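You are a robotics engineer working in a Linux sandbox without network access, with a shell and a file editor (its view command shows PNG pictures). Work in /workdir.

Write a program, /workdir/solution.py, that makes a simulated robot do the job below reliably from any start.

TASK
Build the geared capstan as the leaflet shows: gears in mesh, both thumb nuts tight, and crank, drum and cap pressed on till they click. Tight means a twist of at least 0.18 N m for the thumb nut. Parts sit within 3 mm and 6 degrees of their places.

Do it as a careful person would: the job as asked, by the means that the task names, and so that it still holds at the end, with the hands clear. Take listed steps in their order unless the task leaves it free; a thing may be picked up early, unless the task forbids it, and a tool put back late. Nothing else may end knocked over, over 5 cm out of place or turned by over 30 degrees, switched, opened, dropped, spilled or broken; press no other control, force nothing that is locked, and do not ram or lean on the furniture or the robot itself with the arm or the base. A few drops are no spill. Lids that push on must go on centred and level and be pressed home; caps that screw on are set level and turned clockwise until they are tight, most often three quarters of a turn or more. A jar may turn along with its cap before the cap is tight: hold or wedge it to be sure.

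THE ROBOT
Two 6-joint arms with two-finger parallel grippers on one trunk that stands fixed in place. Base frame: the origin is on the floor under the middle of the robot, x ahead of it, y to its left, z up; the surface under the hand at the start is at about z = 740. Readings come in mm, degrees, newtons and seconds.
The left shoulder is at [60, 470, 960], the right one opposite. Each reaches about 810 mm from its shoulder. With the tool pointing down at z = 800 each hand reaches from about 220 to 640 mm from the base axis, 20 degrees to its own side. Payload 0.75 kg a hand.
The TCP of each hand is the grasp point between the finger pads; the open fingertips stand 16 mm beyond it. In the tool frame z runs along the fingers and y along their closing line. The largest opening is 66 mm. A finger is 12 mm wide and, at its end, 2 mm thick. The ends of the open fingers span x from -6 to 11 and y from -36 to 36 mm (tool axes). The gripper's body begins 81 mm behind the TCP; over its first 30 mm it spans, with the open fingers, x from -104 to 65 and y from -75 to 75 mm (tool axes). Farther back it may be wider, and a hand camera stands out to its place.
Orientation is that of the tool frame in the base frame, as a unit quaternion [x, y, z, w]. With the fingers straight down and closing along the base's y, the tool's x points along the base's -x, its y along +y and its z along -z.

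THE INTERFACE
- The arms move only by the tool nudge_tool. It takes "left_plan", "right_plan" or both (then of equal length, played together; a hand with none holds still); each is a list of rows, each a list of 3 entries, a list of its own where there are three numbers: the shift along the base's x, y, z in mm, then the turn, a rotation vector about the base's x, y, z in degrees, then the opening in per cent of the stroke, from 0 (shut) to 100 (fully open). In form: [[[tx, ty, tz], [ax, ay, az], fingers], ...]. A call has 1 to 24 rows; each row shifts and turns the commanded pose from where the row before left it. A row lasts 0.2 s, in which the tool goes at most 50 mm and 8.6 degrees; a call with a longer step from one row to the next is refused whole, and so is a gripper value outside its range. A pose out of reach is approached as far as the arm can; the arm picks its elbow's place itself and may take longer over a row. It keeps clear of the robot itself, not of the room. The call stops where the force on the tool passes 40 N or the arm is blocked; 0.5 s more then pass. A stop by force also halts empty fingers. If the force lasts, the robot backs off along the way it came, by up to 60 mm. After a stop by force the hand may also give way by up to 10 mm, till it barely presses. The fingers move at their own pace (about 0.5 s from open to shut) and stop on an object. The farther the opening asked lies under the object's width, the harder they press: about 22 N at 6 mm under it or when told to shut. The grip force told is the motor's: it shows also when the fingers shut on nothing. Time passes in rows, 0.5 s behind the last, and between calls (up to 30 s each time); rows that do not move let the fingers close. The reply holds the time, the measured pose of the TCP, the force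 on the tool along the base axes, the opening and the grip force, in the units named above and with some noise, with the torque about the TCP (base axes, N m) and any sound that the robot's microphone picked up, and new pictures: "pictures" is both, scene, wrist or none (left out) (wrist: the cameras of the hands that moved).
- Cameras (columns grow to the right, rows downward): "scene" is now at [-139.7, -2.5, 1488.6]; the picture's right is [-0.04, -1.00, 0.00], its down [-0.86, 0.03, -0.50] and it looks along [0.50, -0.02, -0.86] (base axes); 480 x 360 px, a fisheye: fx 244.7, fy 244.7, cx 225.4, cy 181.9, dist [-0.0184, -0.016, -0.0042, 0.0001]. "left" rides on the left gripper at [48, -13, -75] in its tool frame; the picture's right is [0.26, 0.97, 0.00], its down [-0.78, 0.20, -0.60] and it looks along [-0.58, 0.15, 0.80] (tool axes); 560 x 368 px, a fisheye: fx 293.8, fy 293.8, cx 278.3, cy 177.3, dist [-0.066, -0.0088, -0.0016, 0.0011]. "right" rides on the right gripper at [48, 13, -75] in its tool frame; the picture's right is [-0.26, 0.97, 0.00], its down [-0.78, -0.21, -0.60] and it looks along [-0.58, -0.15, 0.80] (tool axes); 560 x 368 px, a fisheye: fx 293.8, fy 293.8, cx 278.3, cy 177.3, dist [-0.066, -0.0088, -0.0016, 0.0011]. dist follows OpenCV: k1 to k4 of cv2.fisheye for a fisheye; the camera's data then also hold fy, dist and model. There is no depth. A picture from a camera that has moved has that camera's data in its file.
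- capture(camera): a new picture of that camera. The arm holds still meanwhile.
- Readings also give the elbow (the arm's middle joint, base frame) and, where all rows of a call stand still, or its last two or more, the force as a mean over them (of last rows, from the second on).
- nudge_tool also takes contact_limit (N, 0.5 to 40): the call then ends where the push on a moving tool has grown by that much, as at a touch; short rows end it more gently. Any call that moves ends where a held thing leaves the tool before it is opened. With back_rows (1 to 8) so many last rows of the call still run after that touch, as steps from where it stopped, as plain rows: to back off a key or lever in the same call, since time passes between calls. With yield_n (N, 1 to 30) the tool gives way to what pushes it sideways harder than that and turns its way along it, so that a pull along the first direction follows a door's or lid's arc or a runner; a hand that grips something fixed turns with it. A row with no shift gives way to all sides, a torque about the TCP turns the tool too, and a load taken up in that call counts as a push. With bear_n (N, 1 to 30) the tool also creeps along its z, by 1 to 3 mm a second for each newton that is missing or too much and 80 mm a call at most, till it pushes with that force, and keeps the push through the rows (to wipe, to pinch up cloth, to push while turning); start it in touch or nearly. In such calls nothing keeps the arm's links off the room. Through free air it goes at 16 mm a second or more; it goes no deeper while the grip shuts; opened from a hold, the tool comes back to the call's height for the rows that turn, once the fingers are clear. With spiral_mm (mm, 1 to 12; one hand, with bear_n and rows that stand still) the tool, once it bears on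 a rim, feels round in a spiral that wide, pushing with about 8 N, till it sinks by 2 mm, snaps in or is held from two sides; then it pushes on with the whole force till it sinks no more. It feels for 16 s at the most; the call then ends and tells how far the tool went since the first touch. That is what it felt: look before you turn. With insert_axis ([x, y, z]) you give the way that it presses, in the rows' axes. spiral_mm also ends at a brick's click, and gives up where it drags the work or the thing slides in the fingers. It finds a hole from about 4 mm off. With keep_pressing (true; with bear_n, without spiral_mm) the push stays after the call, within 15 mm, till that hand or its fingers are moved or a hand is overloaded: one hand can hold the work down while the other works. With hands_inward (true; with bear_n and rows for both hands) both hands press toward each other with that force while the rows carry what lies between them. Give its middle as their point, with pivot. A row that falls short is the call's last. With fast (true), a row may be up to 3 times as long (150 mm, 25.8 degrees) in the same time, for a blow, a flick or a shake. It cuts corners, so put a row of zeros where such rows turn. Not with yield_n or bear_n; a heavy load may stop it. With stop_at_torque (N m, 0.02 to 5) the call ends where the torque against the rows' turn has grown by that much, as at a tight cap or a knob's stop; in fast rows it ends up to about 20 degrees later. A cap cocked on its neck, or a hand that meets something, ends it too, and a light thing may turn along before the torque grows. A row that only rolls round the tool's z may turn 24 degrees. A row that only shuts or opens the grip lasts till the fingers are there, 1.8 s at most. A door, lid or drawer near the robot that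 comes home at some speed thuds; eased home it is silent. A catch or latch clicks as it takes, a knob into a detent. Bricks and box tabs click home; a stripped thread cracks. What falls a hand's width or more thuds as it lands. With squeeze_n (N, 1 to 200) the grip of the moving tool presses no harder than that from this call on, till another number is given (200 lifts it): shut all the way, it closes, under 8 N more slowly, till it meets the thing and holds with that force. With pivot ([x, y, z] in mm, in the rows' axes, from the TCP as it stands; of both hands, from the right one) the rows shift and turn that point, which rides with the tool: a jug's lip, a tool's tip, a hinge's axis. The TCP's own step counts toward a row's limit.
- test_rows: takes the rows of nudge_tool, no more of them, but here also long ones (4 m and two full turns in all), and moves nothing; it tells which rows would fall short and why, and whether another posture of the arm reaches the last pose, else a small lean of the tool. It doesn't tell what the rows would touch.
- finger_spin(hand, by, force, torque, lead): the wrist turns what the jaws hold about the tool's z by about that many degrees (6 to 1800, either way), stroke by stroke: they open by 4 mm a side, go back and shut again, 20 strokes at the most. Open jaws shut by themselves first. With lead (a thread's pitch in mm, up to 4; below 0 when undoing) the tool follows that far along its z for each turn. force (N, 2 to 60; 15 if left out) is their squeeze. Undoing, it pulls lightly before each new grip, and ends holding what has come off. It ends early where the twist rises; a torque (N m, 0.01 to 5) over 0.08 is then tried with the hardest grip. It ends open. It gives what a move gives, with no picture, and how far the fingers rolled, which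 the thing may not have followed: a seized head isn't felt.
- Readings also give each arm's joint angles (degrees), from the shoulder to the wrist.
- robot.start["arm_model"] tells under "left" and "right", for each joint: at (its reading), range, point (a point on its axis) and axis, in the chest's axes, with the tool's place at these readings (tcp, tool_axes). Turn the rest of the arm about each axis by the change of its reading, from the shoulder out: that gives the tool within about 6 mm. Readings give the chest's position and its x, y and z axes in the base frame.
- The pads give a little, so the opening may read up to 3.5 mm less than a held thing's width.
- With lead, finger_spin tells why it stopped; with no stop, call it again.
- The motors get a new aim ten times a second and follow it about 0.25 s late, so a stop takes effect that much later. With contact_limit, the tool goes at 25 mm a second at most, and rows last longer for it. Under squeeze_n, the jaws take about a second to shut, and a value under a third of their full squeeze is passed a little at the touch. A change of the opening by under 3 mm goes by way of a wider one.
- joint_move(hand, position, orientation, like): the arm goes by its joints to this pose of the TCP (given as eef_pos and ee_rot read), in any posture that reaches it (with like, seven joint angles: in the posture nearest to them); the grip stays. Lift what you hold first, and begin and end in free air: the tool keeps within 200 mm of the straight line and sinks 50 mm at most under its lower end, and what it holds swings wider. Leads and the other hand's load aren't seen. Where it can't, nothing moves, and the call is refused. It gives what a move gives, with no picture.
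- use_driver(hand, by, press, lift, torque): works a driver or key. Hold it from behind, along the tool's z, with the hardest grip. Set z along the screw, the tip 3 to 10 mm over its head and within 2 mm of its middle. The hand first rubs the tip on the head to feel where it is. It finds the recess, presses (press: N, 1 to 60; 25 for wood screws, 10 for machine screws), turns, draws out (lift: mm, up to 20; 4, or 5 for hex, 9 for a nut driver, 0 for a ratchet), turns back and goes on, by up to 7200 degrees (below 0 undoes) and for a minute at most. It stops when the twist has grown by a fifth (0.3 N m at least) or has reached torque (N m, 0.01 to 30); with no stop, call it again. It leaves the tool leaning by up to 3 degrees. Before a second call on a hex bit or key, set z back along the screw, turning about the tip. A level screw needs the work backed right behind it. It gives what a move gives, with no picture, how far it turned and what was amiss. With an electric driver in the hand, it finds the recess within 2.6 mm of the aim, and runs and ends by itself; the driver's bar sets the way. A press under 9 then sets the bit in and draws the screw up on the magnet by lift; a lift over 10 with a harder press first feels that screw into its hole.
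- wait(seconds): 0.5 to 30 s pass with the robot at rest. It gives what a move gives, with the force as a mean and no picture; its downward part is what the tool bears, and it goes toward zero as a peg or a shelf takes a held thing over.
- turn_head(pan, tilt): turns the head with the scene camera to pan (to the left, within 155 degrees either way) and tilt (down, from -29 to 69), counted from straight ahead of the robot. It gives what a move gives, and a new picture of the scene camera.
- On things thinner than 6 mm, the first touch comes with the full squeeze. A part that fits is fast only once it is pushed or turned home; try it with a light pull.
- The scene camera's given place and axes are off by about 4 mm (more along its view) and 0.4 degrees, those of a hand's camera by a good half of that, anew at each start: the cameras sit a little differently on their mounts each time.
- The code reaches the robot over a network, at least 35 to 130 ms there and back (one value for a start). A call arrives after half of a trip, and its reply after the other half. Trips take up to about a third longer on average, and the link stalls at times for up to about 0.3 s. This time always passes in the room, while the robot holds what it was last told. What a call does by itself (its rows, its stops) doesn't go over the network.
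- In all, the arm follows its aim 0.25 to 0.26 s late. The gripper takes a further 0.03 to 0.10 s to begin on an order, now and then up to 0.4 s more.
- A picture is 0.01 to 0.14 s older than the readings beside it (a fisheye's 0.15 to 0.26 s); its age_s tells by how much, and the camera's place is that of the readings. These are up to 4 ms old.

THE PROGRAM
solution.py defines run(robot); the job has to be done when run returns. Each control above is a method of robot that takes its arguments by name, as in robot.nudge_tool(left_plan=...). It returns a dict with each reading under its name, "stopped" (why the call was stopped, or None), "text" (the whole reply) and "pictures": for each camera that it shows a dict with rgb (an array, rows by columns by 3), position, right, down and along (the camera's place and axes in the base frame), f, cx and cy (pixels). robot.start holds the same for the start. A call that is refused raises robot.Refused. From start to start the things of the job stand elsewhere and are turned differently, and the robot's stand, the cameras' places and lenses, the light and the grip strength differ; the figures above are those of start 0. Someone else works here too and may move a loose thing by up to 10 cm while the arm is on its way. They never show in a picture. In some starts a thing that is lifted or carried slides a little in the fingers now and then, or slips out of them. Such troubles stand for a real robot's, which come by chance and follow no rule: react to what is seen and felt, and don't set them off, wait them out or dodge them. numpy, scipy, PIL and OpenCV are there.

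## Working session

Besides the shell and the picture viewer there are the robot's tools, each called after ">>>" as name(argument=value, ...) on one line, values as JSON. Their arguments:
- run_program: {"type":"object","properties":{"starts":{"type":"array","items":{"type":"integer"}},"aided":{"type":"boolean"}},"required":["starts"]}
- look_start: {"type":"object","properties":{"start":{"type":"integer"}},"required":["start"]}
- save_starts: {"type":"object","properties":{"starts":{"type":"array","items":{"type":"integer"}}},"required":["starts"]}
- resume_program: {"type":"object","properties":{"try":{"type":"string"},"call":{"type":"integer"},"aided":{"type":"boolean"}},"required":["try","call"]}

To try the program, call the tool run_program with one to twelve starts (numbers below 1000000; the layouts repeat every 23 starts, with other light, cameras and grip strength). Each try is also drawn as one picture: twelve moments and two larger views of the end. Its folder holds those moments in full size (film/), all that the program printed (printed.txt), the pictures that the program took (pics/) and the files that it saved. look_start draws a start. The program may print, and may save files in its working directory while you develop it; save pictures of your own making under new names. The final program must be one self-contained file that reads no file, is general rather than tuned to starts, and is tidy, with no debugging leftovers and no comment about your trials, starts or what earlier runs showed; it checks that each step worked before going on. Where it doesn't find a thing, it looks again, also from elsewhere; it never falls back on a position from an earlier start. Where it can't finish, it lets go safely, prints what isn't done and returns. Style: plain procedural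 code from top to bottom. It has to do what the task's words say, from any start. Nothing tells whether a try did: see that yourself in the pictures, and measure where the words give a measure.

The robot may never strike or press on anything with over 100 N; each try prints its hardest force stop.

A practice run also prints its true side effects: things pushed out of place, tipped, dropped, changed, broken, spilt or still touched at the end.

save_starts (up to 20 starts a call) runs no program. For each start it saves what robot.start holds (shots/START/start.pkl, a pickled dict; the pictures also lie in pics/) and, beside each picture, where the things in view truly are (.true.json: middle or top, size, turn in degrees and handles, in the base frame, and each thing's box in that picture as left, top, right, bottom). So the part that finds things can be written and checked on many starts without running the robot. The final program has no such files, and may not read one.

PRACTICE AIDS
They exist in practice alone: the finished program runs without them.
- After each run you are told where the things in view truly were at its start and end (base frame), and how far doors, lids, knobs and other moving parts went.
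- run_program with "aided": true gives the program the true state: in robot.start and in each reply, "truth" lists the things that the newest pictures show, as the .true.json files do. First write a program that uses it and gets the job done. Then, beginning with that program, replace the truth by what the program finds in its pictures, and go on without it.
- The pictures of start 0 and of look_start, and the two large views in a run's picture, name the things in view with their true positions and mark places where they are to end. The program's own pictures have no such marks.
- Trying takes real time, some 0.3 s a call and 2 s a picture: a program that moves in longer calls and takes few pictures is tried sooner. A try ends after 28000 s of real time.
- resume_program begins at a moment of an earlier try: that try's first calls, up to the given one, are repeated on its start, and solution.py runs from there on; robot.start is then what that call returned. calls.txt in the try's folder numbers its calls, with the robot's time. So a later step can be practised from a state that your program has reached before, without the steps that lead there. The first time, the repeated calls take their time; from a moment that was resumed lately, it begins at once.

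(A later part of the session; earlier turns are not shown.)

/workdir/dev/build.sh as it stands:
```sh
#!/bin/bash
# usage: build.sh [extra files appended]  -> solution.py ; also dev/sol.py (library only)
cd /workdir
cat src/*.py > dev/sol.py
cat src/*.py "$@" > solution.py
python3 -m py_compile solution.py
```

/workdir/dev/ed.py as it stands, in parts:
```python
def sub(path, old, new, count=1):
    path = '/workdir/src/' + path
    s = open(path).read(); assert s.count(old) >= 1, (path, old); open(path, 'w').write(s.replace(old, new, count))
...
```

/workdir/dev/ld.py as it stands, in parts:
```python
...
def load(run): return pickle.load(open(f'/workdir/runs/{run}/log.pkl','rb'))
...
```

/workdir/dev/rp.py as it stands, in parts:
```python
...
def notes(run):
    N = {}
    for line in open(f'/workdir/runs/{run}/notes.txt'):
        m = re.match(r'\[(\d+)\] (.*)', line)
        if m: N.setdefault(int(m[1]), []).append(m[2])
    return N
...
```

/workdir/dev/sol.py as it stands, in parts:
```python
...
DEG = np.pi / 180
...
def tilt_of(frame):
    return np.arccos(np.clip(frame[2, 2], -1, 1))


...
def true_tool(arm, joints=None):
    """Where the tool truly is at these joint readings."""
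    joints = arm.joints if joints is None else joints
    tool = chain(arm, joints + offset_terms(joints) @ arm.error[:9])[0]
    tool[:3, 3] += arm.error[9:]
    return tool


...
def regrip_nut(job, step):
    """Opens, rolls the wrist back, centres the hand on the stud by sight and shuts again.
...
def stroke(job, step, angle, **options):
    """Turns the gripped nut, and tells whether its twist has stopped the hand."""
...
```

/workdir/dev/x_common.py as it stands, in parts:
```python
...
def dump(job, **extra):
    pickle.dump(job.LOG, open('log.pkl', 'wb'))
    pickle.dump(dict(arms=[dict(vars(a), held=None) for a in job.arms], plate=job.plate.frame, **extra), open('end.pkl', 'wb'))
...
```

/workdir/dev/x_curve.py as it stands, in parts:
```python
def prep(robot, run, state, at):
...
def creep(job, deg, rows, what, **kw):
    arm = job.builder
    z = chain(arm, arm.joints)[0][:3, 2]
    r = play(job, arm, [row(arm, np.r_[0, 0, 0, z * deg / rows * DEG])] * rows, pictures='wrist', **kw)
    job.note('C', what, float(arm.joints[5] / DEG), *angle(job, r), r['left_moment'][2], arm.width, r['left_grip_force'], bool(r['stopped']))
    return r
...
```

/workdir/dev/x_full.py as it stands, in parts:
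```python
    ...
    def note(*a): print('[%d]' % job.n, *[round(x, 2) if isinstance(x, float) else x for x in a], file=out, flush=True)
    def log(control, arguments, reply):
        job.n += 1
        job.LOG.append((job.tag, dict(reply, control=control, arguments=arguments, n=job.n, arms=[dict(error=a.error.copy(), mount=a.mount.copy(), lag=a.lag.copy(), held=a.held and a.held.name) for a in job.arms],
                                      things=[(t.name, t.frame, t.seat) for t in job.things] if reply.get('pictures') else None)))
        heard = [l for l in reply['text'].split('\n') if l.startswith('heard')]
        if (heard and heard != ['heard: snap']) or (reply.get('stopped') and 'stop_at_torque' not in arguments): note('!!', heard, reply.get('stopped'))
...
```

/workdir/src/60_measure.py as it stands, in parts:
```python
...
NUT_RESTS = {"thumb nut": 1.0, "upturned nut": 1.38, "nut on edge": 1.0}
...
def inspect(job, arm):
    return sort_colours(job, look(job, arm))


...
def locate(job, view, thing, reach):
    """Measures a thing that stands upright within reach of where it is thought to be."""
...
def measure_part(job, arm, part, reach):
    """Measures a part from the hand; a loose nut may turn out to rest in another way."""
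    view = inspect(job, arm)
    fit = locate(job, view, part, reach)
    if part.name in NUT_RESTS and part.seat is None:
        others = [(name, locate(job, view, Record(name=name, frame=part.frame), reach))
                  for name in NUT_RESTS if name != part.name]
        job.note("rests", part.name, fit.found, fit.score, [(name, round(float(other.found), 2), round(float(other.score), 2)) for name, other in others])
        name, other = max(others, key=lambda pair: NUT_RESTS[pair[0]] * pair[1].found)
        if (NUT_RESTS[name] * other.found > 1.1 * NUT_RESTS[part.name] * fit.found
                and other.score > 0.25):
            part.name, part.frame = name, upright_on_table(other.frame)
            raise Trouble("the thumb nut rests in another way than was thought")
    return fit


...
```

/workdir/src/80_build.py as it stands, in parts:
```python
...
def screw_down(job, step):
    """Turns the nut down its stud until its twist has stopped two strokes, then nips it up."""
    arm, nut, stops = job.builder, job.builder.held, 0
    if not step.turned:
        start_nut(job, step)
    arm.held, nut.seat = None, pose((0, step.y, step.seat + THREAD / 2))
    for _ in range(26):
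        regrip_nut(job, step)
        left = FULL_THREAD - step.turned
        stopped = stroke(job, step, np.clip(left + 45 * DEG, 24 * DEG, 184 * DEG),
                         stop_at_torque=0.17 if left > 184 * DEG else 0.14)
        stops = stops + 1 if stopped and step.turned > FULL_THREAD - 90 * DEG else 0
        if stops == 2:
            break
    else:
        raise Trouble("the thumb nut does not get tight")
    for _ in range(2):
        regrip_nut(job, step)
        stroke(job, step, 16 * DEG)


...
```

>>> resume_program(try="035_start481", call=524, aided=true)

```text
start 481: the program ran to its end; ended at 1319 s after 167 calls; force stops 0; side effects: gc nut2 is still touched; picture: runs/036_start481/film.png
truly, at the start (base frame, mm): drive pinion middle [439.0, 416.0, 766.0], turned -139.0 degrees; double gear middle [638.0, 293.0, 750.0], turned -97.0 degrees; double gear middle [634.0, -34.0, 750.0], turned -173.0 degrees; output gear middle [313.0, -73.0, 755.0], turned 151.0 degrees; short spacer middle [408.0, 3.0, 745.0], turned 122.0 degrees; long spacer middle [350.0, 156.0, 751.0], turned 2.0 degrees; bridge pillar middle [303.0, 281.0, 757.0], turned 81.0 degrees; bridge bar middle [399.0, 184.0, 744.0], turned 91.0 degrees; thumb nut middle [632.0, -253.0, 747.0], turned 5.0 degrees; thumb nut middle [593.0, -153.0, 747.0], turned 82.0 degrees; hand crank middle [499.0, -98.0, 754.0], turned -46.0 degrees; capstan drum middle [400.0, -189.0, 763.0], turned -67.0 degrees; drum cap middle [365.0, 2.0, 748.0], turned 59.0 degrees; capstan bedplate middle [495.0, 150.0, 775.0], turned -90.0 degrees; launch motor middle [320.0, -311.0, 750.0], turned -96.0 degrees; launch battery middle [395.0, -320.0, 750.0], turned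 -86.0 degrees
truly, at the end (base frame, mm): drive pinion middle [484.0, 229.0, 778.0], turned 71.0 degrees; double gear middle [480.0, 193.0, 762.0], turned 163.0 degrees; double gear middle [476.0, 158.0, 773.0], turned -153.0 degrees; output gear middle [471.0, 122.0, 789.0], turned 83.0 degrees; long spacer middle [471.0, 122.0, 763.0], turned -85.0 degrees; bridge pillar middle [466.0, 76.0, 769.0], turned 121.0 degrees; bridge bar middle [478.0, 176.0, 790.0], turned 83.0 degrees; thumb nut middle [490.0, 275.0, 802.0], turned -24.0 degrees; hand crank middle [499.0, -98.0, 754.0], turned -46.0 degrees; capstan drum middle [400.0, -189.0, 763.0], turned -67.0 degrees; drum cap middle [365.0, 2.0, 748.0], turned 59.0 degrees; capstan bedplate middle [478.0, 176.0, 775.0], turned -97.0 degrees; steering servo middle [315.0, -400.0, 753.0], turned -82.0 degrees; launch motor middle [320.0, -311.0, 750.0], turned -96.0 degrees; trim weight middle [395.0, -415.0, 748.0], turned -95.0 degrees; main deck middle [345.0, -585.0, 758.0], turned -88.0 degrees
```

```bash
cd /workdir; grep " C \|stroke\|TROUB" runs/036_start481/notes.txt | cut -c1-130 | awk '$2=="C"{printf "%s %s %s %s M%s w%s %s\n",$3,$4,$5,$6,$7,$8,($10=="True"?"STOP":"")} $2!="C"{print}' | paste - - | column -t -s$'\t' | cut -c1-200
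```

```text
bash: column: command not found
```

```bash
cd /workdir; grep " C \|stroke\|TROUB" runs/036_start481/notes.txt | cut -c1-130 | awk '$2=="C"{printf "%s %s %s %s M%s w%s %s\n",$3,$4,$5,$6,$7,$8,($10=="True"?"STOP":"")} $2!="C"{print}' | paste - - - | cut -c1-200
```

```text
[532] stroke 2124.6 44.6 [0.01, 0.15, 0.21] [-7.1, 3.3, 0.8] 24.6 [ -0.64 100.14  59.67]  [(48.0, 802.0)]	up -93.03 47.0 82.0 M0.13 w24.6 	up -91.15 45.0 82.0 M0.18 w24.6 
up -89.27 44.0 82.0 M0.14 w24.6 	up -87.51 42.0 82.0 M0.11 w24.6 	up -84.8 39.0 82.0 M0.11 w24.6 
up -82.88 38.0 82.0 M0.12 w24.6 	up -81.05 36.0 82.0 M0.14 w24.6 	up -78.78 34.0 82.0 M0.16 w24.6 
up -76.59 32.0 82.0 M0.13 w24.6 	up -74.97 30.0 82.0 M0.14 w24.6 	up -72.69 28.0 82.0 M0.08 w24.6 
up -70.97 26.0 82.0 M0.17 w24.6 	up -68.29 24.0 82.0 M0.16 w24.6 	up -66.63 23.0 82.0 M0.17 w24.6 
up -64.63 21.0 82.0 M0.16 w24.6 	up -62.59 19.0 82.0 M0.12 w24.6 	up -60.3 17.0 82.0 M0.16 w24.3 
up -58.42 16.0 82.0 M0.18 w24.3 	up -56.24 14.0 82.0 M0.16 w24.3 	up -54.23 13.0 82.0 M0.2 w24.3 
up -52.22 11.0 82.0 M0.19 w24.3 	up -49.99 10.0 82.0 M0.16 w24.3 	up -47.93 8.0 82.0 M0.18 w24.3 
up -45.83 6.0 82.0 M0.24 w24.3 	up -43.67 5.0 82.0 M0.27 w24.3 	up -41.75 3.0 82.0 M0.28 w24.3 
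up -39.59 2.0 82.0 M0.29 w24.3 	up -37.41 0.0 82.0 M0.29 w24.3 	up -35.83 -1.0 82.0 M0.35 w24.3 
up -33.57 -3.0 82.0 M0.44 w24.3 	up -31.86 -4.0 82.0 M0.39 w24.3 	up -29.34 -6.0 82.0 M0.46 w24.3 
up -28.1 -7.0 82.0 M0.45 w24.3 	up -25.7 -8.0 82.0 M0.52 w24.3 	up -23.6 -10.0 82.0 M0.52 w24.6 
up -21.65 -10.0 82.0 M0.52 w24.6 	down -22.23 -11.0 82.0 M-0.11 w24.6 	down -23.83 -11.0 82.0 M-0.27 w24.3 
down -25.74 -10.0 82.0 M-0.32 w24.3 	down -27.95 -10.0 83.0 M-0.32 w24.3 	down -29.9 -9.0 83.0 M-0.43 w24.3 
down -32.05 -7.0 83.0 M-0.39 w24.3 	down -33.86 -5.0 83.0 M-0.36 w24.3 	down -36.36 -3.0 83.0 M-0.31 w24.3 
down -38.24 -2.0 83.0 M-0.32 w24.3 	down -40.23 1.0 83.0 M-0.27 w24.3 	down -42.44 3.0 83.0 M-0.25 w24.3 
down -44.72 5.0 83.0 M-0.26 w24.3 	down -46.43 7.0 83.0 M-0.17 w24.3 	down -49.18 9.0 83.0 M-0.21 w24.3 
down -51.24 11.0 83.0 M-0.2 w24.3 	down -53.21 13.0 83.0 M-0.19 w24.3 	down -55.29 15.0 83.0 M-0.17 w24.3 
down -56.92 17.0 83.0 M-0.15 w24.3 	down -59.42 19.0 83.0 M-0.13 w24.3 	down -61.23 21.0 83.0 M-0.16 w24.3 
down -63.2 23.0 83.0 M-0.15 w24.3 	down -65.18 25.0 83.0 M-0.14 w24.3 	down -67.92 28.0 83.0 M-0.13 w24.3 
down -69.54 29.0 83.0 M-0.15 w24.3 	th0.02 -85.02 19.0 83.0 M0.25 w24.3 	th0.02 -75.28 9.0 83.0 M0.26 w24.3 
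th0.02 -65.46 0.0 83.0 M0.29 w24.3 	th0.02 -55.67 -8.0 83.0 M0.44 w24.3 	th0.04 -93.52 -8.0 83.0 M-0.12 w24.3 STOP
th0.07 -92.27 -8.0 83.0 M-0.07 w24.3 STOP	th0.10 -90.04 -9.0 83.0 M0.02 w24.3 STOP	th0.13 -91.15 -9.0 83.0 M0.06 w24.3 STOP
th0.16 -88.9 -9.0 83.0 M-0.02 w24.3 STOP	th0.19 -86.02 -11.0 83.0 M-0.07 w24.3 STOP	th0.22 -85.7 -12.0 83.0 M0.34 w24.3 
th0.22 -76.29 -15.0 83.0 M0.53 w24.6 	th0.22 -65.87 -16.0 83.0 M0.27 w25.0 	th0.22 -55.46 -16.0 83.0 M0.16 w24.3 
th0.25 -85.13 -17.0 83.0 M0.25 w24.3 	th0.25 -75.22 -19.0 83.0 M0.5 w24.3 	th0.25 -65.22 -20.0 83.0 M0.42 w25.0 
th0.25 -54.65 -20.0 83.0 M0.26 w24.6 	th0.28 -85.6 -21.0 83.0 M0.29 w24.6 	th0.28 -75.72 -21.0 83.0 M0.3 w24.3 
th0.28 -66.08 -23.0 83.0 M0.46 w24.6 	th0.28 -55.5 -24.0 83.0 M0.3 w25.0 	
```

```bash
cd /workdir/dev; cat > x_curve2.py <<'E'
def run(robot):
    job, step = prep(robot, '035_start479', 518, 651); arm = job.builder
    try:
        regrip_nut(job, step); job.note('TH', 0.17); stroke(job, step, 124 * DEG, stop_at_torque=0.17)
        for th in (0.2, 0.2, 0.2, 0.2, 0.18, 0.18, 0.18, 0.22, 0.22, 0.22, 0.25, 0.25, 0.16, 0.16, 0.2, 0.2, 0.18, 0.18):
            regrip_nut(job, step); job.note('TH', th, arm.width); stroke(job, step, 40 * DEG, stop_at_torque=th)
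        regrip_nut(job, step)
        for k in range(24): creep(job, 2.5, 1, 'up')
    except Trouble as e: job.note('TROUBLE', e)
    finally: dump(job)
E
./build.sh dev/x_common.py dev/x_full.py dev/x_curve.py dev/x_curve2.py
```

```text
(no output)
```

>>> resume_program(try="035_start479", call=651, aided=true)

```text
start 479: the program ran to its end; ended at 1345 s after 177 calls; force stops 0; side effects: gc nut2 is still touched; picture: runs/037_start479/film.png
truly, at the start (base frame, mm): drive pinion middle [606.0, 60.0, 766.0], turned -40.0 degrees; double gear middle [323.0, 493.0, 750.0], turned 48.0 degrees; double gear middle [513.0, -163.0, 750.0], turned 58.0 degrees; output gear middle [397.0, -271.0, 755.0], turned 144.0 degrees; short spacer middle [510.0, 293.0, 745.0], turned -82.0 degrees; long spacer middle [386.0, 75.0, 751.0], turned 35.0 degrees; bridge pillar middle [595.0, 287.0, 757.0], turned -129.0 degrees; bridge pillar middle [423.0, 26.0, 757.0], turned 66.0 degrees; bridge bar middle [355.0, 227.0, 744.0], turned 72.0 degrees; thumb nut middle [312.0, 49.0, 747.0], turned 111.0 degrees; thumb nut middle [338.0, -78.0, 747.0], turned -24.0 degrees; hand crank middle [524.0, -313.0, 754.0], turned -81.0 degrees; capstan drum middle [415.0, -174.0, 763.0], turned -99.0 degrees; drum cap middle [310.0, -246.0, 748.0], turned -160.0 degrees; launch battery middle [395.0, -370.0, 750.0], turned -86.0 degrees; launch motor middle [321.0, -360.0, 750.0], turned -96.0 degrees
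truly, at the end (base frame, mm): drive pinion middle [476.0, 164.0, 778.0], turned 111.0 degrees; double gear middle [464.0, 130.0, 762.0], turned -100.0 degrees; double gear middle [451.0, 96.0, 773.0], turned -71.0 degrees; output gear middle [439.0, 62.0, 789.0], turned 36.0 degrees; bridge pillar middle [424.0, 19.0, 769.0], turned 92.0 degrees; bridge pillar middle [491.0, 207.0, 769.0], turned -43.0 degrees; bridge bar middle [457.0, 114.0, 790.0], turned -110.0 degrees; thumb nut middle [491.0, 207.0, 802.0], turned 1.0 degrees; thumb nut middle [424.0, 19.0, 802.0], turned -124.0 degrees; hand crank middle [524.0, -313.0, 754.0], turned -81.0 degrees; capstan drum middle [415.0, -174.0, 763.0], turned -99.0 degrees; drum cap middle [310.0, -246.0, 748.0], turned -160.0 degrees; capstan bedplate middle [458.0, 113.0, 775.0], turned -110.0 degrees; steering servo middle [315.0, -450.0, 753.0], turned -82.0 degrees; launch motor middle [321.0, -360.0, 750.0], turned -96.0 degrees; trim weight middle [395.0, -465.0, 748.0], turned -95.0 degrees
```

```bash
cd /workdir; grep "TH\|stroke\|TROUB" runs/037_start479/notes.txt | sed 's/stopped in row/STOP/; s/(left hand): the torque grew by the amount//' | paste - - | cut -c1-200;  grep " C " runs/037_start479/notes.txt | awk '{printf "%s %s %s M%s w%s g%s\n",$4,$5,$6,$7,$8,$9}' | paste - - - -
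```

```text
[658] TH 0.17	[659] stroke 2204.18 124.18 [-0.13, -0.18, 0.23] [6.3, -6.5, -3.7] 24.4 [  0.25 -99.31  60.55]  [(-96.0, 802.0)]
[666] TH 0.2 24.6	[667] stroke 2244.44 40.26 [0.05, 0.09, 0.26] [-10.6, 12.6, 3.8] 25.2 [  0.69 -99.64  61.44]  [(-115.0, 802.0)]
[676] TH 0.2 24.6	[677] stroke 2284.04 39.6 [-0.02, -0.05, 0.31] [-8.3, 10.8, 0.3] 25.2 [  -1.04 -100.04   59.32]  [(-118.0, 802.0)]
[684] TH 0.2 24.6	[685] stroke 2323.79 39.75 [-0.08, -0.1, 0.28] [-11.3, 13.5, -0.3] 25.2 [  -0.29 -100.32   60.54]  [(-118.0, 802.0)]
[693] TH 0.2 24.4	[694] stroke 2363.16 39.37 [-0.23, -0.06, 0.31] [-10.1, 10.6, 0.1] 25.2 [  0.98 -99.4   60.29]  [(-118.0, 802.0)]
[698] TH 0.18 24.4	[699] stroke 2402.37 39.22 [-0.03, -0.06, 0.33] [-9.3, 11.6, 1.2] 24.9 [  0.27 -99.87  60.52]  [(-119.0, 802.0)]
[705] TH 0.18 24.4	[706] stroke 2441.96 39.58 [0.12, 0.1, 0.29] [-2.2, 3.1, 0.7] 24.9 [  1.39 -99.26  59.63]  [(-119.0, 802.0)]
[710] TH 0.18 24.4	[711] stroke 2481.38 39.42 [0.03, -0.07, 0.32] [-12.6, 15.9, 1.4] 24.9 [  -1.52 -100.49   59.76]  [(-120.0, 802.0)]
[720] TH 0.22 24.4	[721] stroke 2520.84 39.46 [-0.12, -0.01, 0.3] [-13.2, 15.2, 1.3] 24.9 [  -0.63 -100.48   61.16]  [(-120.0, 802.0)]
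[730] TH 0.22 24.4	[731] stroke 2560.32 39.48 [-0.08, 0.01, 0.32] [-14.5, 16.5, 4.8] 24.9 [   0.91 -100.63   62.  ]  [(-120.0, 802.0)]
[738] TH 0.22 24.4	[739] stroke 2599.69 39.37 [0.13, 0.08, 0.31] [-1.7, 2.8, 2.9] 24.9 [   0.26 -100.15   61.31]  [(-120.0, 802.0)]
[747] TH 0.25 24.4	[748] stroke 2638.98 39.29 [-0.05, -0.05, 0.31] [-11.9, 14.7, 0.0] 24.9 [  0.86 -99.11  60.89]  [(-120.0, 802.0)]
[752] TH 0.25 24.4	[753] stroke 2677.79 38.81 [-0.07, -0.16, 0.32] [-12.9, 13.5, 0.1] 24.9 [  2.15 -98.61  60.9 ]  [(-121.0, 802.0)]
[759] TH 0.16 24.4	[760] stroke 2684.69 6.89 [0.01, 0.07, -0.12] [10.2, -11.3, 3.8] 24.9 [  0.95 -98.55  59.91] STOP 3   [(-121.0, 802.0)]
[764] TH 0.16 24.4	[765] stroke 2690.72 6.03 [0.04, 0.08, -0.1] [11.8, -12.9, 2.0] 24.9 [ -0.67 -99.81  58.79] STOP 3   [(-121.0, 802.0)]
[770] TH 0.2 24.4	[771] stroke 2730.27 39.55 [-0.19, 0.02, 0.35] [-11.8, 12.9, 0.8] 24.9 [  0.74 -99.59  60.57]  [(-121.0, 802.0)]
[778] TH 0.2 24.4	[779] stroke 2769.71 39.44 [0.01, 0.13, 0.32] [-7.0, 9.1, 3.8] 24.9 [   0.28 -100.24   61.04]  [(-122.0, 802.0)]
[787] TH 0.18 24.4	[788] stroke 2809.44 39.74 [0.06, 0.19, 0.29] [-9.8, 11.6, 3.2] 24.9 [  -0.16 -100.53   61.76]  [(-122.0, 802.0)]
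[794] TH 0.18 24.6	[795] stroke 2849.43 39.99 [-0.04, -0.12, 0.32] [-13.2, 15.2, 1.4] 24.9 [  -1.27 -100.65   59.1 ]  [(-122.0, 802.0)]
-92.65 -122.0 -110.0 M0.28 w24.6 g20.2	-90.25 -122.0 -110.0 M0.34 w24.6 g19.7	-87.76 -122.0 -110.0 M0.38 w24.6 g20.2	-84.89 -122.0 -110.0 M0.27 w24.9 g19.9
-82.29 -122.0 -110.0 M0.31 w24.9 g19.7	-79.86 -123.0 -110.0 M0.27 w25.2 g20.3	-77.22 -123.0 -110.0 M0.29 w25.2 g20.6	-74.8 -123.0 -110.0 M0.22 w25.2 g20.3
-72.19 -123.0 -110.0 M0.22 w24.9 g20.4	-69.61 -123.0 -110.0 M0.15 w24.9 g20.3	-66.94 -123.0 -110.0 M0.19 w24.6 g20.4	-64.55 -123.0 -110.0 M0.25 w24.4 g20.3
-62.15 -123.0 -110.0 M0.32 w24.4 g19.3	-59.7 -123.0 -110.0 M0.41 w24.4 g19.7	-56.8 -123.0 -110.0 M0.37 w24.6 g19.7	-54.63 -123.0 -110.0 M0.35 w24.6 g19.8
-52.15 -123.0 -110.0 M0.34 w24.9 g19.8	-49.38 -124.0 -110.0 M0.39 w24.9 g20.4	-46.99 -124.0 -110.0 M0.33 w24.9 g19.7	-44.32 -124.0 -110.0 M0.19 w24.6 g20.1
-41.62 -124.0 -110.0 M0.29 w24.4 g20.0	-39.43 -124.0 -110.0 M0.33 w24.1 g19.5	-36.66 -124.0 -110.0 M0.32 w24.1 g19.7	-34.27 -124.0 -110.0 M0.34 w24.1 g20.5
```

```bash
cd /workdir/dev; python3 - <<'E'
import re,glob,pickle,numpy as np
from scipy.spatial.transform import Rotation as R
rows=[]
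for d in sorted(glob.glob('../runs/035_*')+glob.glob('../runs/034_*')):
    L={r['n']:r for t,r in pickle.load(open(d+'/log.pkl','rb'))}
    lines=open(d+'/notes.txt').read().split('\n')
    for i,l in enumerate(lines):
        m=re.match(r'\[(\d+)\] rests (.*?) ([\d.]+) ([\d.]+) (\[.*)',l)
        if not m: continue
        f={m[2]:float(m[3])}; f.update({n:a for n,a,b in eval(m[5])})
        r=L[int(m[1])]; side=[k for k in r['pictures'] if k!='scene'][0]
        tcp=np.array(r[side+'_eef_pos']); z=R.from_quat(r[side+'_ee_rot']).as_matrix()[:,2]
        T=[t for t in r['truth'] if t['name']=='thumb nut']
        if not T: continue
        t=min(T,key=lambda t:np.hypot(*(tcp[:2]-t['centre'][:2])))
        rows.append((round(t['tilt']/90)*90, tcp[2]-740>45, np.degrees(np.arccos(-z[2])), f['thumb nut'], f['upturned nut'], f['nut on edge'], d[8:], m[1]))
for tilt in (0,180,90):
  for hov in (True,False):
    s=[r for r in rows if r[0]==tilt and r[1]==hov]
    s.sort(key=lambda r:r[4]/r[3])
    print('tilt',tilt,'hover' if hov else 'grasp',len(s))
    if tilt<100 and tilt>0: continue
    print('   ',' '.join('%.2f(%.2f,e%.2f,L%.0f)'%(r[4]/r[3],r[3],r[5],r[2]) for r in (s[-12:] if tilt==0 else s)))
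E
```

```text
Traceback (most recent call last):
  File "<stdin>", line 20, in <module>
  File "<stdin>", line 20, in <lambda>
ZeroDivisionError: float division by zero
```

```bash
cd /workdir/dev; cat > nutr.py <<'E'
import re,glob,pickle,sys,numpy as np
from scipy.spatial.transform import Rotation as R
rows=[]
for d in sorted(sum((glob.glob('../runs/'+p) for p in sys.argv[1:]),[])):
    L={r['n']:r for t,r in pickle.load(open(d+'/log.pkl','rb'))}
    lines=open(d+'/notes.txt').read().split('\n')
    for i,l in enumerate(lines):
        m=re.match(r'\[(\d+)\] rests (.*?) ([\d.]+) ([\d.]+) (\[.*)',l)
        if not m: continue
        f={m[2]:float(m[3])}; f.update({n:a for n,a,b in eval(m[5])})
        r=L[int(m[1])]; side=[k for k in r['pictures'] if k!='scene'][0]
        tcp=np.array(r[side+'_eef_pos']); z=R.from_quat(r[side+'_ee_rot']).as_matrix()[:,2]
        T=[t for t in r['truth'] if t['name']=='thumb nut']
        if not T or f['thumb nut']<0.05: continue
        t=min(T,key=lambda t:np.hypot(*(tcp[:2]-t['centre'][:2])))
        rows.append((round(t['tilt']/90)*90, tcp[2]-740>48, np.degrees(np.arccos(-z[2])), f['thumb nut'], f['upturned nut'], f['nut on edge'], d[8:], m[1]))
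for tilt in (0,180,90):
  for hov in (True,False):
    s=[r for r in rows if r[0]==tilt and r[1]==hov]
    s.sort(key=lambda r:r[4]/r[3])
    print('tilt',tilt,'hover' if hov else 'grasp',len(s))
    if tilt==90: continue
    print('   ',' '.join('%.2f(%.2f,e%.2f,L%.0f)'%(r[4]/r[3],r[3],r[5],r[2]) for r in (s[-14:] if tilt==0 else s)))
E
python3 nutr.py '035_*' '034_*'
```

```text
tilt 0 hover 56
    0.55(0.89,e0.27,L2) 0.55(0.85,e0.55,L1) 0.56(0.88,e0.36,L1) 0.56(0.91,e0.36,L3) 0.56(0.85,e0.43,L2) 0.57(0.84,e0.39,L2) 0.59(0.81,e0.29,L4) 0.90(0.50,e0.44,L36) 0.96(0.49,e0.61,L35) 1.00(0.85,e0.70,L39) 1.00(0.88,e0.67,L40) 1.00(0.80,e0.72,L38) 1.00(0.78,e0.59,L45) 1.00(0.71,e0.59,L46)
tilt 0 grasp 55
    0.59(0.74,e0.42,L1) 0.61(0.71,e0.48,L2) 0.61(0.69,e0.38,L2) 0.65(0.69,e0.43,L30) 0.66(0.61,e0.34,L1) 0.69(0.64,e0.20,L35) 0.84(0.44,e0.27,L37) 0.89(0.47,e0.26,L19) 0.96(0.47,e0.38,L18) 1.00(0.57,e0.31,L40) 1.00(0.55,e0.27,L40) 1.00(0.55,e0.31,L39) 1.00(0.37,e0.35,L45) 1.00(0.34,e0.33,L45)
tilt 180 hover 12
    0.73(0.89,e0.29,L2) 0.79(0.86,e0.40,L1) 0.82(0.66,e0.43,L38) 0.86(0.86,e0.35,L2) 0.88(0.74,e0.29,L1) 0.89(0.79,e0.35,L2) 0.90(0.71,e0.41,L41) 0.91(0.66,e0.59,L41) 0.94(0.72,e0.37,L38) 0.96(0.75,e0.38,L2) 1.03(0.62,e0.41,L42) 1.08(0.65,e0.67,L38)
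tilt 180 grasp 9
    1.14(0.56,e0.39,L39) 1.19(0.54,e0.25,L42) 1.21(0.48,e0.26,L41) 1.22(0.49,e0.22,L38) 1.40(0.45,e0.36,L38) 1.46(0.41,e0.13,L41) 1.47(0.43,e0.36,L1) 1.51(0.39,e0.19,L41) 1.51(0.37,e0.26,L2)
tilt 90 hover 17
tilt 90 grasp 13
```

```bash
cd /workdir/dev; cat ed.py; python3 - <<'E'
from ed import *
sub('60_measure.py','''    """Measures a part from the hand; a loose nut may turn out to rest in another way."""
    view = inspect(job, arm)
    fit = locate(job, view, part, reach)
    if part.name in NUT_RESTS and part.seat is None:
''','''    """Measures a part; from an upright hand, it is also seen in which way a loose nut rests."""
    view = inspect(job, arm)
    fit = locate(job, view, part, reach)
    if part.name in NUT_RESTS and part.seat is None and tilt_of(true_tool(arm)) > 170 * DEG:
''')
sub('80_build.py','''    """Turns the nut down its stud until its twist has stopped two strokes, then nips it up."""
''','''    """Turns the nut down its stud until its twist has stopped two strokes, then nips it up.

    The pads bite best once on each of the rim's twelve facets, so no stroke is shorter than one.
    """
''')
sub('80_build.py','np.clip(left + 45 * DEG, 24 * DEG, 184 * DEG)','np.clip(left + 45 * DEG, 40 * DEG, 184 * DEG)')
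sub('80_build.py','stroke(job, step, 16 * DEG)','stroke(job, step, 40 * DEG, stop_at_torque=0.22)')
E
grep -n "170 \* DEG" ../src/*.py; sed -n '/^def screw_down/,/^def look_at_pin/p' ../src/80_build.py
```

```text
def sub(path, old, new, count=1):
    path = '/workdir/src/' + path
    s = open(path).read(); assert s.count(old) >= 1, (path, old); open(path, 'w').write(s.replace(old, new, count))
def func(path, name, new):
    """replaces a top-level function (or removes it if new is empty)"""
    import re
    path = '/workdir/src/' + path
    s = open(path).read()
    m = re.search(r'^def %s\(.*?(?=^\n\n\S|\Z)' % name, s, re.S | re.M); assert m, name
    open(path, 'w').write(s[:m.start()] + new.lstrip('\n') + s[m.end():] if new else s[:m.start()] + s[m.end() + 2:])
../src/60_measure.py:103:    if part.name in NUT_RESTS and part.seat is None and tilt_of(true_tool(arm)) > 170 * DEG:
def screw_down(job, step):
    """Turns the nut down its stud until its twist has stopped two strokes, then nips it up.

    The pads bite best once on each of the rim's twelve facets, so no stroke is shorter than one.
    """
    arm, nut, stops = job.builder, job.builder.held, 0
    if not step.turned:
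        start_nut(job, step)
    arm.held, nut.seat = None, pose((0, step.y, step.seat + THREAD / 2))
    for _ in range(26):
        regrip_nut(job, step)
        left = FULL_THREAD - step.turned
        stopped = stroke(job, step, np.clip(left + 45 * DEG, 40 * DEG, 184 * DEG),
                         stop_at_torque=0.17 if left > 184 * DEG else 0.14)
        stops = stops + 1 if stopped and step.turned > FULL_THREAD - 90 * DEG else 0
        if stops == 2:
            break
    else:
        raise Trouble("the thumb nut does not get tight")
    for _ in range(2):
        regrip_nut(job, step)
        stroke(job, step, 40 * DEG, stop_at_torque=0.22)


def look_at_pin(job, part, step):
```

```bash
cd /workdir; cat src/40_sight.py src/42_colour.py src/45_travel.py
```

```text
# ---------------------------------------------------------------- pictures

# A finger in the tool frame, y counted from its pad: convex pieces, and edges that stand out.
FINGER = [np.array(corners) for corners in (
    [[7, 0, 16], [-1.7, 0, 16], [8.2, 2.3, 16], [-1.7, 2.3, 16], [20.3, 28.3, -44.3],
     [8, 2, -39.3], [-26, 6.9, -51.3], [-26, 28, -51.3], [17, 5, -49.3]],
    [[x, y, z] for y in (8.4, 23) for x, z in ((24.8, -61.7), (29.6, -59.7), (31.6, -54.9),
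                                                (29.6, -50.1), (24.8, -48.1), (8, -44.3))],
    [[-26, 6.9, -51.3], [-26, 28, -51.3], [26.2, 8.4, -59.3], [26.2, 23, -59.3],
     [26.2, 8.4, -84], [26.2, 23, -84], [-26, 26.7, -74.3], [-26, 23, -74.3]])]
FINGER_EDGES = [((6.37, 0.27, 16.15), (-1.73, 0.18, 16.0), 0.2, 0.8),
                ((-1.73, 0.18, 16.0), (-26.04, 6.93, -51.3), 0.05, 0.8),
                ((20.26, 28.27, -44.3), (8.2, 2.29, 15.7), 0.5, 0.9)]


def new_view(picture, frame):
    """A picture from a camera with this pose; blind marks the pixels that show nothing."""
    image = cv2.GaussianBlur(picture["rgb"].astype(np.float32), (0, 0), 0.7)
    middle = np.array([picture["cx"], picture["cy"]])
    rows, columns = np.indices(image.shape[:2])
    blind = np.hypot(columns - middle[0], rows - middle[1]) > 0.95 * picture["f"]
    blind[:3] = blind[-3:] = blind[:, :3] = blind[:, -3:] = True
    return Record(image=image, frame=frame, focal=picture["f"], middle=middle, blind=blind,
                  bending=np.r_[picture["dist"][::-1], 1])


def hand_view(arm, picture):
    view = new_view(picture, true_tool(arm) @ arm.mount)
    view.arm, view.joints, view.rim = arm, arm.joints, view.blind
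    view.gap = max(arm.width, 0)
    mask_fingers(view)
    return view


def mask_fingers(view):
    mask = np.zeros(view.rim.shape, np.uint8)
    for piece, side in product(FINGER, (-1, 1)):
        points = carry(inverse(view.arm.mount), (piece + [0, view.gap / 2, 0]) * [1, side, 1])
        points[:, 2] = np.maximum(points[:, 2], 0.5)
        flat = (points[:, :2] / points[:, 2:]).astype(np.float32)
        hull = points[cv2.convexHull(flat, returnPoints=False)[:, 0]]
        border = np.linspace(hull, np.roll(hull, -1, axis=0), 8, endpoint=False, axis=1)
        fill(mask, through_lens(view, border.reshape(-1, 3)), 1)
    view.blind = view.rim | (cv2.dilate(mask, np.ones((7, 7), np.uint8)) > 0)


def through_lens(view, points):
    off_axis = np.hypot(points[..., 0], points[..., 1]) + 1e-9
    angle = np.arctan2(off_axis, points[..., 2])
    bent = np.polyval(view.bending, np.minimum(angle, 1.3) ** 2) * angle
    return points[..., :2] * (view.focal * bent / off_axis)[..., None] + view.middle


def project(view, points):
    return through_lens(view, (points - view.frame[:3, 3]) @ view.frame[:3, :3])


def at_height(view, pixels, height):
    """Where the rays of these pixels meet a level plane; far off if they do not."""
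    flat = (np.asarray(pixels, float) - view.middle) / view.focal
    angle = bent = length(flat)
    for _ in range(6):
        angle = bent / np.polyval(view.bending, np.minimum(angle, 1.3) ** 2)
    rays = np.concatenate([unit(flat) * np.sin(angle)[..., None], np.cos(angle)[..., None]], -1)
    rays = rays @ view.frame[:3, :3].T
    eye = view.frame[:3, 3]
    return eye + rays * ((height - eye[2]) / np.minimum(rays[..., 2:], -1e-3))


def fill(canvas, pixels, value):
    cv2.fillPoly(canvas, [np.round(pixels * 8).astype(np.int32)], value, cv2.LINE_8, 3)


def pick(layer, pixels):
    """A layer's values at the nearest pixels."""
    columns, rows = np.moveaxis(np.round(pixels).astype(int), -1, 0)
    return layer[np.clip(rows, 0, layer.shape[0] - 1), np.clip(columns, 0, layer.shape[1] - 1)]


def height_map(view, things):
    """For each pixel, the height at which its ray first meets one of the things."""
    rings = []
    for thing in things:
        for piece in SHAPES[thing.name]:
            points = carry(thing.frame, piece.rings)
            rings += zip(points[..., 2].mean(axis=1), project(view, points))
    heights = np.full(view.blind.shape, -np.inf, np.float32)
    for height, pixels in sorted(rings, key=lambda ring: ring[0]):
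        if height < view.frame[2, 3]:
            fill(heights, pixels, height)
    return heights


def edge_pixels(view, points, vectors):
    """Pixels, outward normals and lengths of edges in the picture."""
    pixels = project(view, points)
    along = (project(view, points + 0.1 * vectors) - pixels) * 10
    return pixels, unit(along[:, ::-1] * [-1, 1]), length(along)


def seen_from(view, frame):
    return Record(**{**vars(view), "frame": frame})


def outline(view, thing, cover=None):
    """The thing's edges that show, in its own frame; cover is the height map of the others."""
    local = seen_from(view, inverse(thing.frame) @ view.frame)
    points, vectors = silhouette(SHAPES[thing.name], local.frame[:3, 3])
    pixels, normals, lengths = edge_pixels(local, points, vectors)
    own = height_map(local, [Record(name=thing.name, frame=pose())])
    free = (lengths > 0.05) & (pick(own, pixels + 2 * normals) < points[:, 2] + 0.5)
    if cover is not None:
        free &= (np.maximum(pick(cover, pixels + 2 * normals), pick(cover, pixels - 2 * normals))
                 < carry(thing.frame, points)[:, 2] + 1.5)
    return points[free], vectors[free]


def finger_outline(gap):
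    points, vectors = [], []
    for (start, end, first, last), side in product(FINGER_EDGES, (-1, 1)):
        start, end = (np.array([start, end]) + [0, gap / 2, 0]) * [1, side, 1]
        count = int(length(end - start) * (last - first) / 1.5)
        points.append(start + np.linspace(first, last, count)[:, None] * (end - start))
        vectors.append(np.tile(1.5 * side * unit(end - start), (count, 1)))
    return np.vstack(points), np.vstack(vectors)


# ---------------------------------------------------------------- fitting outlines

def find_edges(view, pixels, normals, window, contrast=None):
    """How far along each normal the clearest edge lies, and how clear it is from 0 to 1."""
    steps = np.arange(-window - 1.5, window + 1.6, 0.5)
    colours = 0
    for aside in (-0.7, 0.7):
        start = pixels + aside * normals[:, ::-1] * [-1, 1]
        where = (start[:, None] + normals[:, None] * steps[:, None]).astype(np.float32)
        colours = colours + cv2.remap(view.image, where, None, cv2.INTER_LINEAR,
                                      borderMode=cv2.BORDER_REPLICATE) / 2
    slopes = (colours[:, 4:] - colours[:, :-4]) / 2
    slopes = length(slopes) if contrast is None else slopes @ contrast
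    before, here, after = slopes[:, :-2], slopes[:, 1:-1], slopes[:, 2:]
    offsets = steps[3:-3] + 0.25 * (before - after) / np.minimum(before - 2 * here + after, -1e-6)
    clearness = np.clip(1 - 4 / np.maximum(here, 1e-6), 0, 1) * (here >= np.maximum(before, after))
    merit = clearness * here / (1 + (steps[3:-3] / window) ** 2)
    best = np.arange(len(pixels)), merit.argmax(axis=1)
    return np.where(clearness[best] > 0, offsets[best], 0), clearness[best]


def pixel_effects(view, points, normals, origin):
    """How each edge moves along its normal as the thing shifts, and turns about the origin."""
    pixels = project(view, points)
    shifts = np.stack([np.sum((project(view, points + 0.01 * axis) - pixels) * normals, 1) * 100
                       for axis in np.eye(3)], 1)
    return np.hstack([shifts, np.cross(points - origin, shifts)])


def fit_edges(view, frame, edges_at, expected, covariance, windows, blind, contrast=None):
    """Draws a frame's edges onto those of the picture, with a prior about the expected frame.

    A seventh unknown is how much the picture swells the outline.  The result tells the frame,
    the share of the edges in sight that was found (also in the worse of the frame's two level
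    directions), their length, and the picture's evidence.
    """
    prior = np.diag(np.r_[np.zeros(6), 1 / 0.25 ** 2])
    prior[:6, :6] = np.linalg.inv(covariance)
    swell = 0.0
    for window in windows:
        points, vectors = edges_at(frame)
        pixels, normals, lengths = edge_pixels(seen_from(view, inverse(frame) @ view.frame),
                                               points, vectors)
        free = ~(pick(blind, pixels + 2 * normals) | pick(blind, pixels - 2 * normals))
        if free.sum() < 6:
            return Record(frame=frame, found=0.0, least_found=0.0, extent=0.0)
        points, pixels, normals, lengths = points[free], pixels[free], normals[free], lengths[free]
        offsets, clearness = find_edges(view, pixels, normals, window, contrast)
        seen = pixels + offsets[:, None] * normals
        worth = clearness * ~pick(blind, seen) * np.minimum(lengths, 6) / 6 / 0.35 ** 2
        for tolerance in np.maximum(np.array([0.5, 0.3, 0.2, 0.2]) * window, 0.5):
            spots = carry(frame, points)
            misses = np.sum((seen - project(view, spots)) * normals, 1) - swell
            effects = np.c_[pixel_effects(view, spots, normals, frame[:3, 3]), np.ones(len(seen))]
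            weighted = effects.T * worth / (1 + (misses / tolerance) ** 2) ** 2
            evidence, pull = weighted @ effects, weighted @ misses
            step = np.linalg.solve(evidence + prior,
                                   pull - prior @ np.r_[step_between(expected, frame), swell])
            frame, swell = nudged(frame, step), swell + step[6]
    hits = (np.abs(misses) < 0.9) & (clearness > 0.2)
    facing = lengths[:, None] * unit(effects[:, :3] @ frame[:3, :2]) ** 2
    return Record(frame=frame, found=np.average(hits, weights=lengths), extent=lengths.sum(),
                  least_found=np.min(hits @ facing / (facing.sum(axis=0) + 5)),
                  evidence=evidence[:6, :6])


def edge_layers(view, blur):
    """For eight directions, how much each pixel looks like an edge with that normal."""
    image = cv2.GaussianBlur(view.image, (0, 0), blur)
    right, down = (cv2.Sobel(image, cv2.CV_32F, *order, scale=(1 + blur) / 12)
                   for order in ((1, 0), (0, 1)))
    whole = np.sum(right ** 2 + down ** 2, -1)
    layers = []
    for across, up, _ in outward(np.arange(8) * np.pi / 8):
        part = np.sum((float(across) * right + float(up) * down) ** 2, -1)
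        layers.append((part / (whole + 1e-3)) ** 3 * part / (part + 60))
    layers = np.stack(layers, -1)
    layers[view.blind] = 0.25
    return layers


def level_shifts(reach, stride):
    ticks = np.arange(-(reach // stride), reach // stride + 1) * stride
    return np.array([(x, y, 0) for x in ticks for y in ticks if np.hypot(x, y) <= reach])


def search(view, thing, layers, reach, stride, turns=(0,), cover=None):
    """The score and pose of the thing, shifted and turned so that it meets the most edges."""
    shifts, best = level_shifts(reach, stride), (-1, thing.frame)
    for angle in turns:
        frame = nudged(thing.frame, np.r_[0, 0, 0, angle * UP])
        points, vectors = outline(view, Record(name=thing.name, frame=frame), cover)
        if len(points) < 6:
            continue
        points = carry(frame, points)
        _, normals, lengths = edge_pixels(view, points, vectors @ frame[:3, :3].T)
        chosen = np.searchsorted(np.cumsum(lengths), np.linspace(0, lengths.sum(), 82)[1:-1])
        heading = np.round(np.arctan2(*normals[chosen].T[::-1]) * 8 / np.pi).astype(int) % 8
        values = pick(layers, project(view, points[chosen] + shifts[:, None]))
        scores = values[:, np.arange(len(chosen)), heading].mean(axis=1)
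        if scores.max() > best[0]:
            best = scores.max(), nudged(frame, np.r_[shifts[scores.argmax()], 0, 0, 0])
    return best


# ---------------------------------------------------------------- colours

HIDDEN, WOOD, DARK, PALE, BLUE, GREEN, YELLOW, ORANGE, RED = range(9)
# Hues against the wood: the colour, its range of angles and its least strength.
HUES = [(BLUE, 100, 170, 0.5), (GREEN, 170, 230, 0.3), (YELLOW, 230, 293, 0.25),
        (ORANGE, 293, 335, 0.35), (RED, 335, 390, 0.35)]


def tints(image):
    """Brightness, redness and blueness, as logarithms."""
    red, green, blue = np.moveaxis(np.log(image + 6), -1, 0)
    return np.stack([(red + green + blue) / 3, red - green, blue - green], -1)


def against_wood(view, table):
    """Each pixel's tints less those of the wood around it."""
    tint = tints(view.image)
    off = tint - np.median(tint[table], axis=0)
    wood = table & (length(off[..., 1:]) < 0.1) & (off[..., 0] > -0.9)
    for blur in (0.035 * view.focal, 0.018 * view.focal):
        small = cv2.resize(np.dstack([tint, np.ones(wood.shape)]) * wood[..., None], None,
                           fx=0.25, fy=0.25, interpolation=cv2.INTER_AREA)
        near, far = (cv2.GaussianBlur(small, (0, 0), width) for width in (blur, 6 * blur))
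        sums = cv2.resize(near + far / 100, wood.shape[::-1])
        off = tint - sums[..., :3] / (sums[..., 3:] + 1e-9)
        wood = table & (length(off[..., 1:]) < 0.08) & (np.abs(off[..., 0]) < 0.3)
    return off


def colours_of(view, table):
    """Sorts the pixels that show the table, or a thing before it, by colour."""
    if table.sum() < 500:
        return np.full(table.shape, HIDDEN)
    light, red, blue = np.moveaxis(against_wood(view, table), -1, 0)
    colours = np.where((blue - red > 0.14) | (light > 0.28), PALE, WOOD)
    colours[light < -0.7] = DARK
    hue, strength = (np.arctan2(blue, red) / DEG - 30) % 360 + 30, np.hypot(red, blue)
    for colour, low, high, least in HUES:
        colours[(hue > low) & (hue <= high) & (strength > least)] = colour
    return np.where(table, colours, HIDDEN)


def grown(mask, steps):
    """A mask made wider by so many pixels, or narrower if that is below zero."""
    disc = cv2.getStructuringElement(cv2.MORPH_ELLIPSE, (2 * abs(steps) + 1,) * 2)
    return (cv2.dilate if steps > 0 else cv2.erode)(mask.astype(np.uint8), disc) > 0


def patches(mask, least):
    """The rows and columns of each connected patch of at least so many pixels."""
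    count, numbers, stats, _ = cv2.connectedComponentsWithStats(mask.astype(np.uint8))
    return [np.nonzero(numbers == number) for number in range(1, count)
            if stats[number, cv2.CC_STAT_AREA] >= least]


# ---------------------------------------------------------------- keeping clear

# The hand behind its fingers, as boxes in the left tool's frame: rail, cameras and wrist.
HAND_BOXES = [((-30, -76, -112), (30, 76, -80)), ((-105, -27, -145), (-30, 27, -92)),
              ((30, -28, -102), (66, 2, -73)), ((-34, -34, -230), (34, 34, -112))]
BODY_POINTS = np.array([point for low, high in HAND_BOXES for point in product(*(
    np.linspace(a, b, int((b - a) / step) + 2) for a, b, step in zip(low, high, (16, 16, 40))))])
FINGER_POINTS = np.vstack([np.linspace(FINGER[0][a], FINGER[0][b], 12) for a, b in
                           ((0, 8), (1, 6), (2, 4), (3, 7), (2, 7), (4, 7))] + FINGER[1:])
STAND = (25, 0, 1, 0, 150, 570, 5, 833)  # the slab that carries the arms, as a column


def hand_points(arm, opening, holding=True):
    """Points all over the hand and what it holds, in the tool frame."""
    finger = FINGER_POINTS + [0, opening / 2, 0]
    points = [finger, finger * [1, -1, 1], BODY_POINTS * [1, arm.side, 1]]
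    if arm.held and holding:
        points.append(carry(arm.grip, skin(arm.held)))
    return np.vstack(points)


def skin(thing):
    """Points around a thing, in its own frame."""
    rings = SHAPES[thing.name][0].rings
    return rings[::6, ::max(rings.shape[1] // 50, 2)].reshape(-1, 3)


def columns_of(thing):
    """A thing's columns: middle, heading, half sides, rounding and top."""
    columns = []
    for piece in SHAPES[thing.name]:
        for x, y, *size, top in piece.columns:
            middle = carry(thing.frame, [x, y, top])
            columns.append((*middle[:2], *unit(thing.frame[:2, 0]), *size, middle[2]))
    return columns


def obstacles(job, *except_for):
    """The columns of all that stands about."""
    tops = cv2.dilate(job.clutter, np.ones((2, 2)), anchor=(0, 0))[::2, ::2]
    columns = [STAND] + [(x + CELL / 2, y + CELL / 2, 1, 0, CELL, CELL, 1, TABLE + top)
                         for (x, y, _), top in zip(GRID[::2, ::2][tops > 0], tops[tops > 0])]
    carried = [arm.held for arm in job.arms]
    for thing in job.things:
        if thing.frame is not None and all(thing is not other for other in (*except_for, *carried)):
            columns += columns_of(thing)
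    columns = np.array(columns)
    for thing in except_for:
        columns = columns[length(columns[:, :2] - thing.frame[:2, 3]) > 1]
    return columns


def clearance(points, columns, most=30):
    """The least distance from the points to the columns."""
    low, high = points.min(axis=0), points.max(axis=0)
    gaps = length(np.maximum(np.maximum(low[:2] - columns[:, :2], columns[:, :2] - high[:2]), 0))
    near = np.maximum(gaps - length(columns[:, 4:6]) - columns[:, 6], low[2] - columns[:, 7]) < most
    x, y, cosine, sine, half_x, half_y, rounding, top = columns[near].T[..., None]
    x, y = points[:, 0] - x, points[:, 1] - y
    aside = np.hypot(np.maximum(np.abs(cosine * x + sine * y) - half_x, 0),
                     np.maximum(np.abs(cosine * y - sine * x) - half_y, 0)) - rounding
    return np.maximum(aside, points[:, 2] - top).min(initial=most)


def drawn_in(arm, tool, height, distance):
    """The pose at another height, this much nearer to the shoulder, or more to be in reach."""
    inward = unit(np.r_[arm.shoulder[:2] - tool[:2, 3], 0])
    for shift in np.arange(distance, distance + 200, 8):
        result = pose(np.r_[tool[:2, 3], height] + shift * inward, tool[:3, :3])
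        if reaches(arm, result):
            break
    return result


def travel(job, arm, goal):
    """Takes the tool up, across and down to a true pose, on the lowest way that is clear."""
    start, columns = true_tool(arm), obstacles(job)
    points = hand_points(arm, max(arm.width, arm.opening))
    ends = [clearance(carry(tool, points), columns) for tool in (start, goal)]
    ways = [(-np.inf, None)]
    for distance, rise in product((0, 70, 140), (110, 150, 200, 260, 320)):
        height = max(TABLE + rise, min(start[2, 3], goal[2, 3]))
        up, over = (drawn_in(arm, end, max(height, end[2, 3]), distance) for end in (start, goal))
        if not (reaches(arm, up) and reaches(arm, over)):
            continue
        first, last = readings_for(arm, up), readings_for(arm, over)
        count = int(np.max(np.abs(last - first) / [4, 4, 6, 6, 6, 7.5]) / DEG) + 1
        legs = (line(arm, start, up, 25), list(np.linspace(first, last, count + 1)[1:]),
                line(arm, over, goal, 25))
        needs = min(ends[0] - 3, 15), min(min(ends) + 10, 22), min(ends[1] - 3, 15)
        spare = min(clearance(carry(true_tool(arm, joints), points), columns) - need
                    for leg, need in zip(legs, needs) for joints in leg)
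        ways.append((spare, sum(legs, [])))
        if spare >= 0:
            break
    spare, path = max(ways, key=lambda way: way[0])
    if spare < -8:
        raise Trouble(f"the {arm.name} arm finds no clear way")
    steer(job, arm, path)


def rest_pose(arm):
    """A pose on the hand's own side, out of the other's way and of the head camera's view."""
    return pose(arm.shoulder + [210, -30 * arm.side, 70], tool_axes(0))


def park(job, arm):
    if length(step_between(true_tool(arm), rest_pose(arm))[:3]) > 40:
        travel(job, arm, rest_pose(arm))
```

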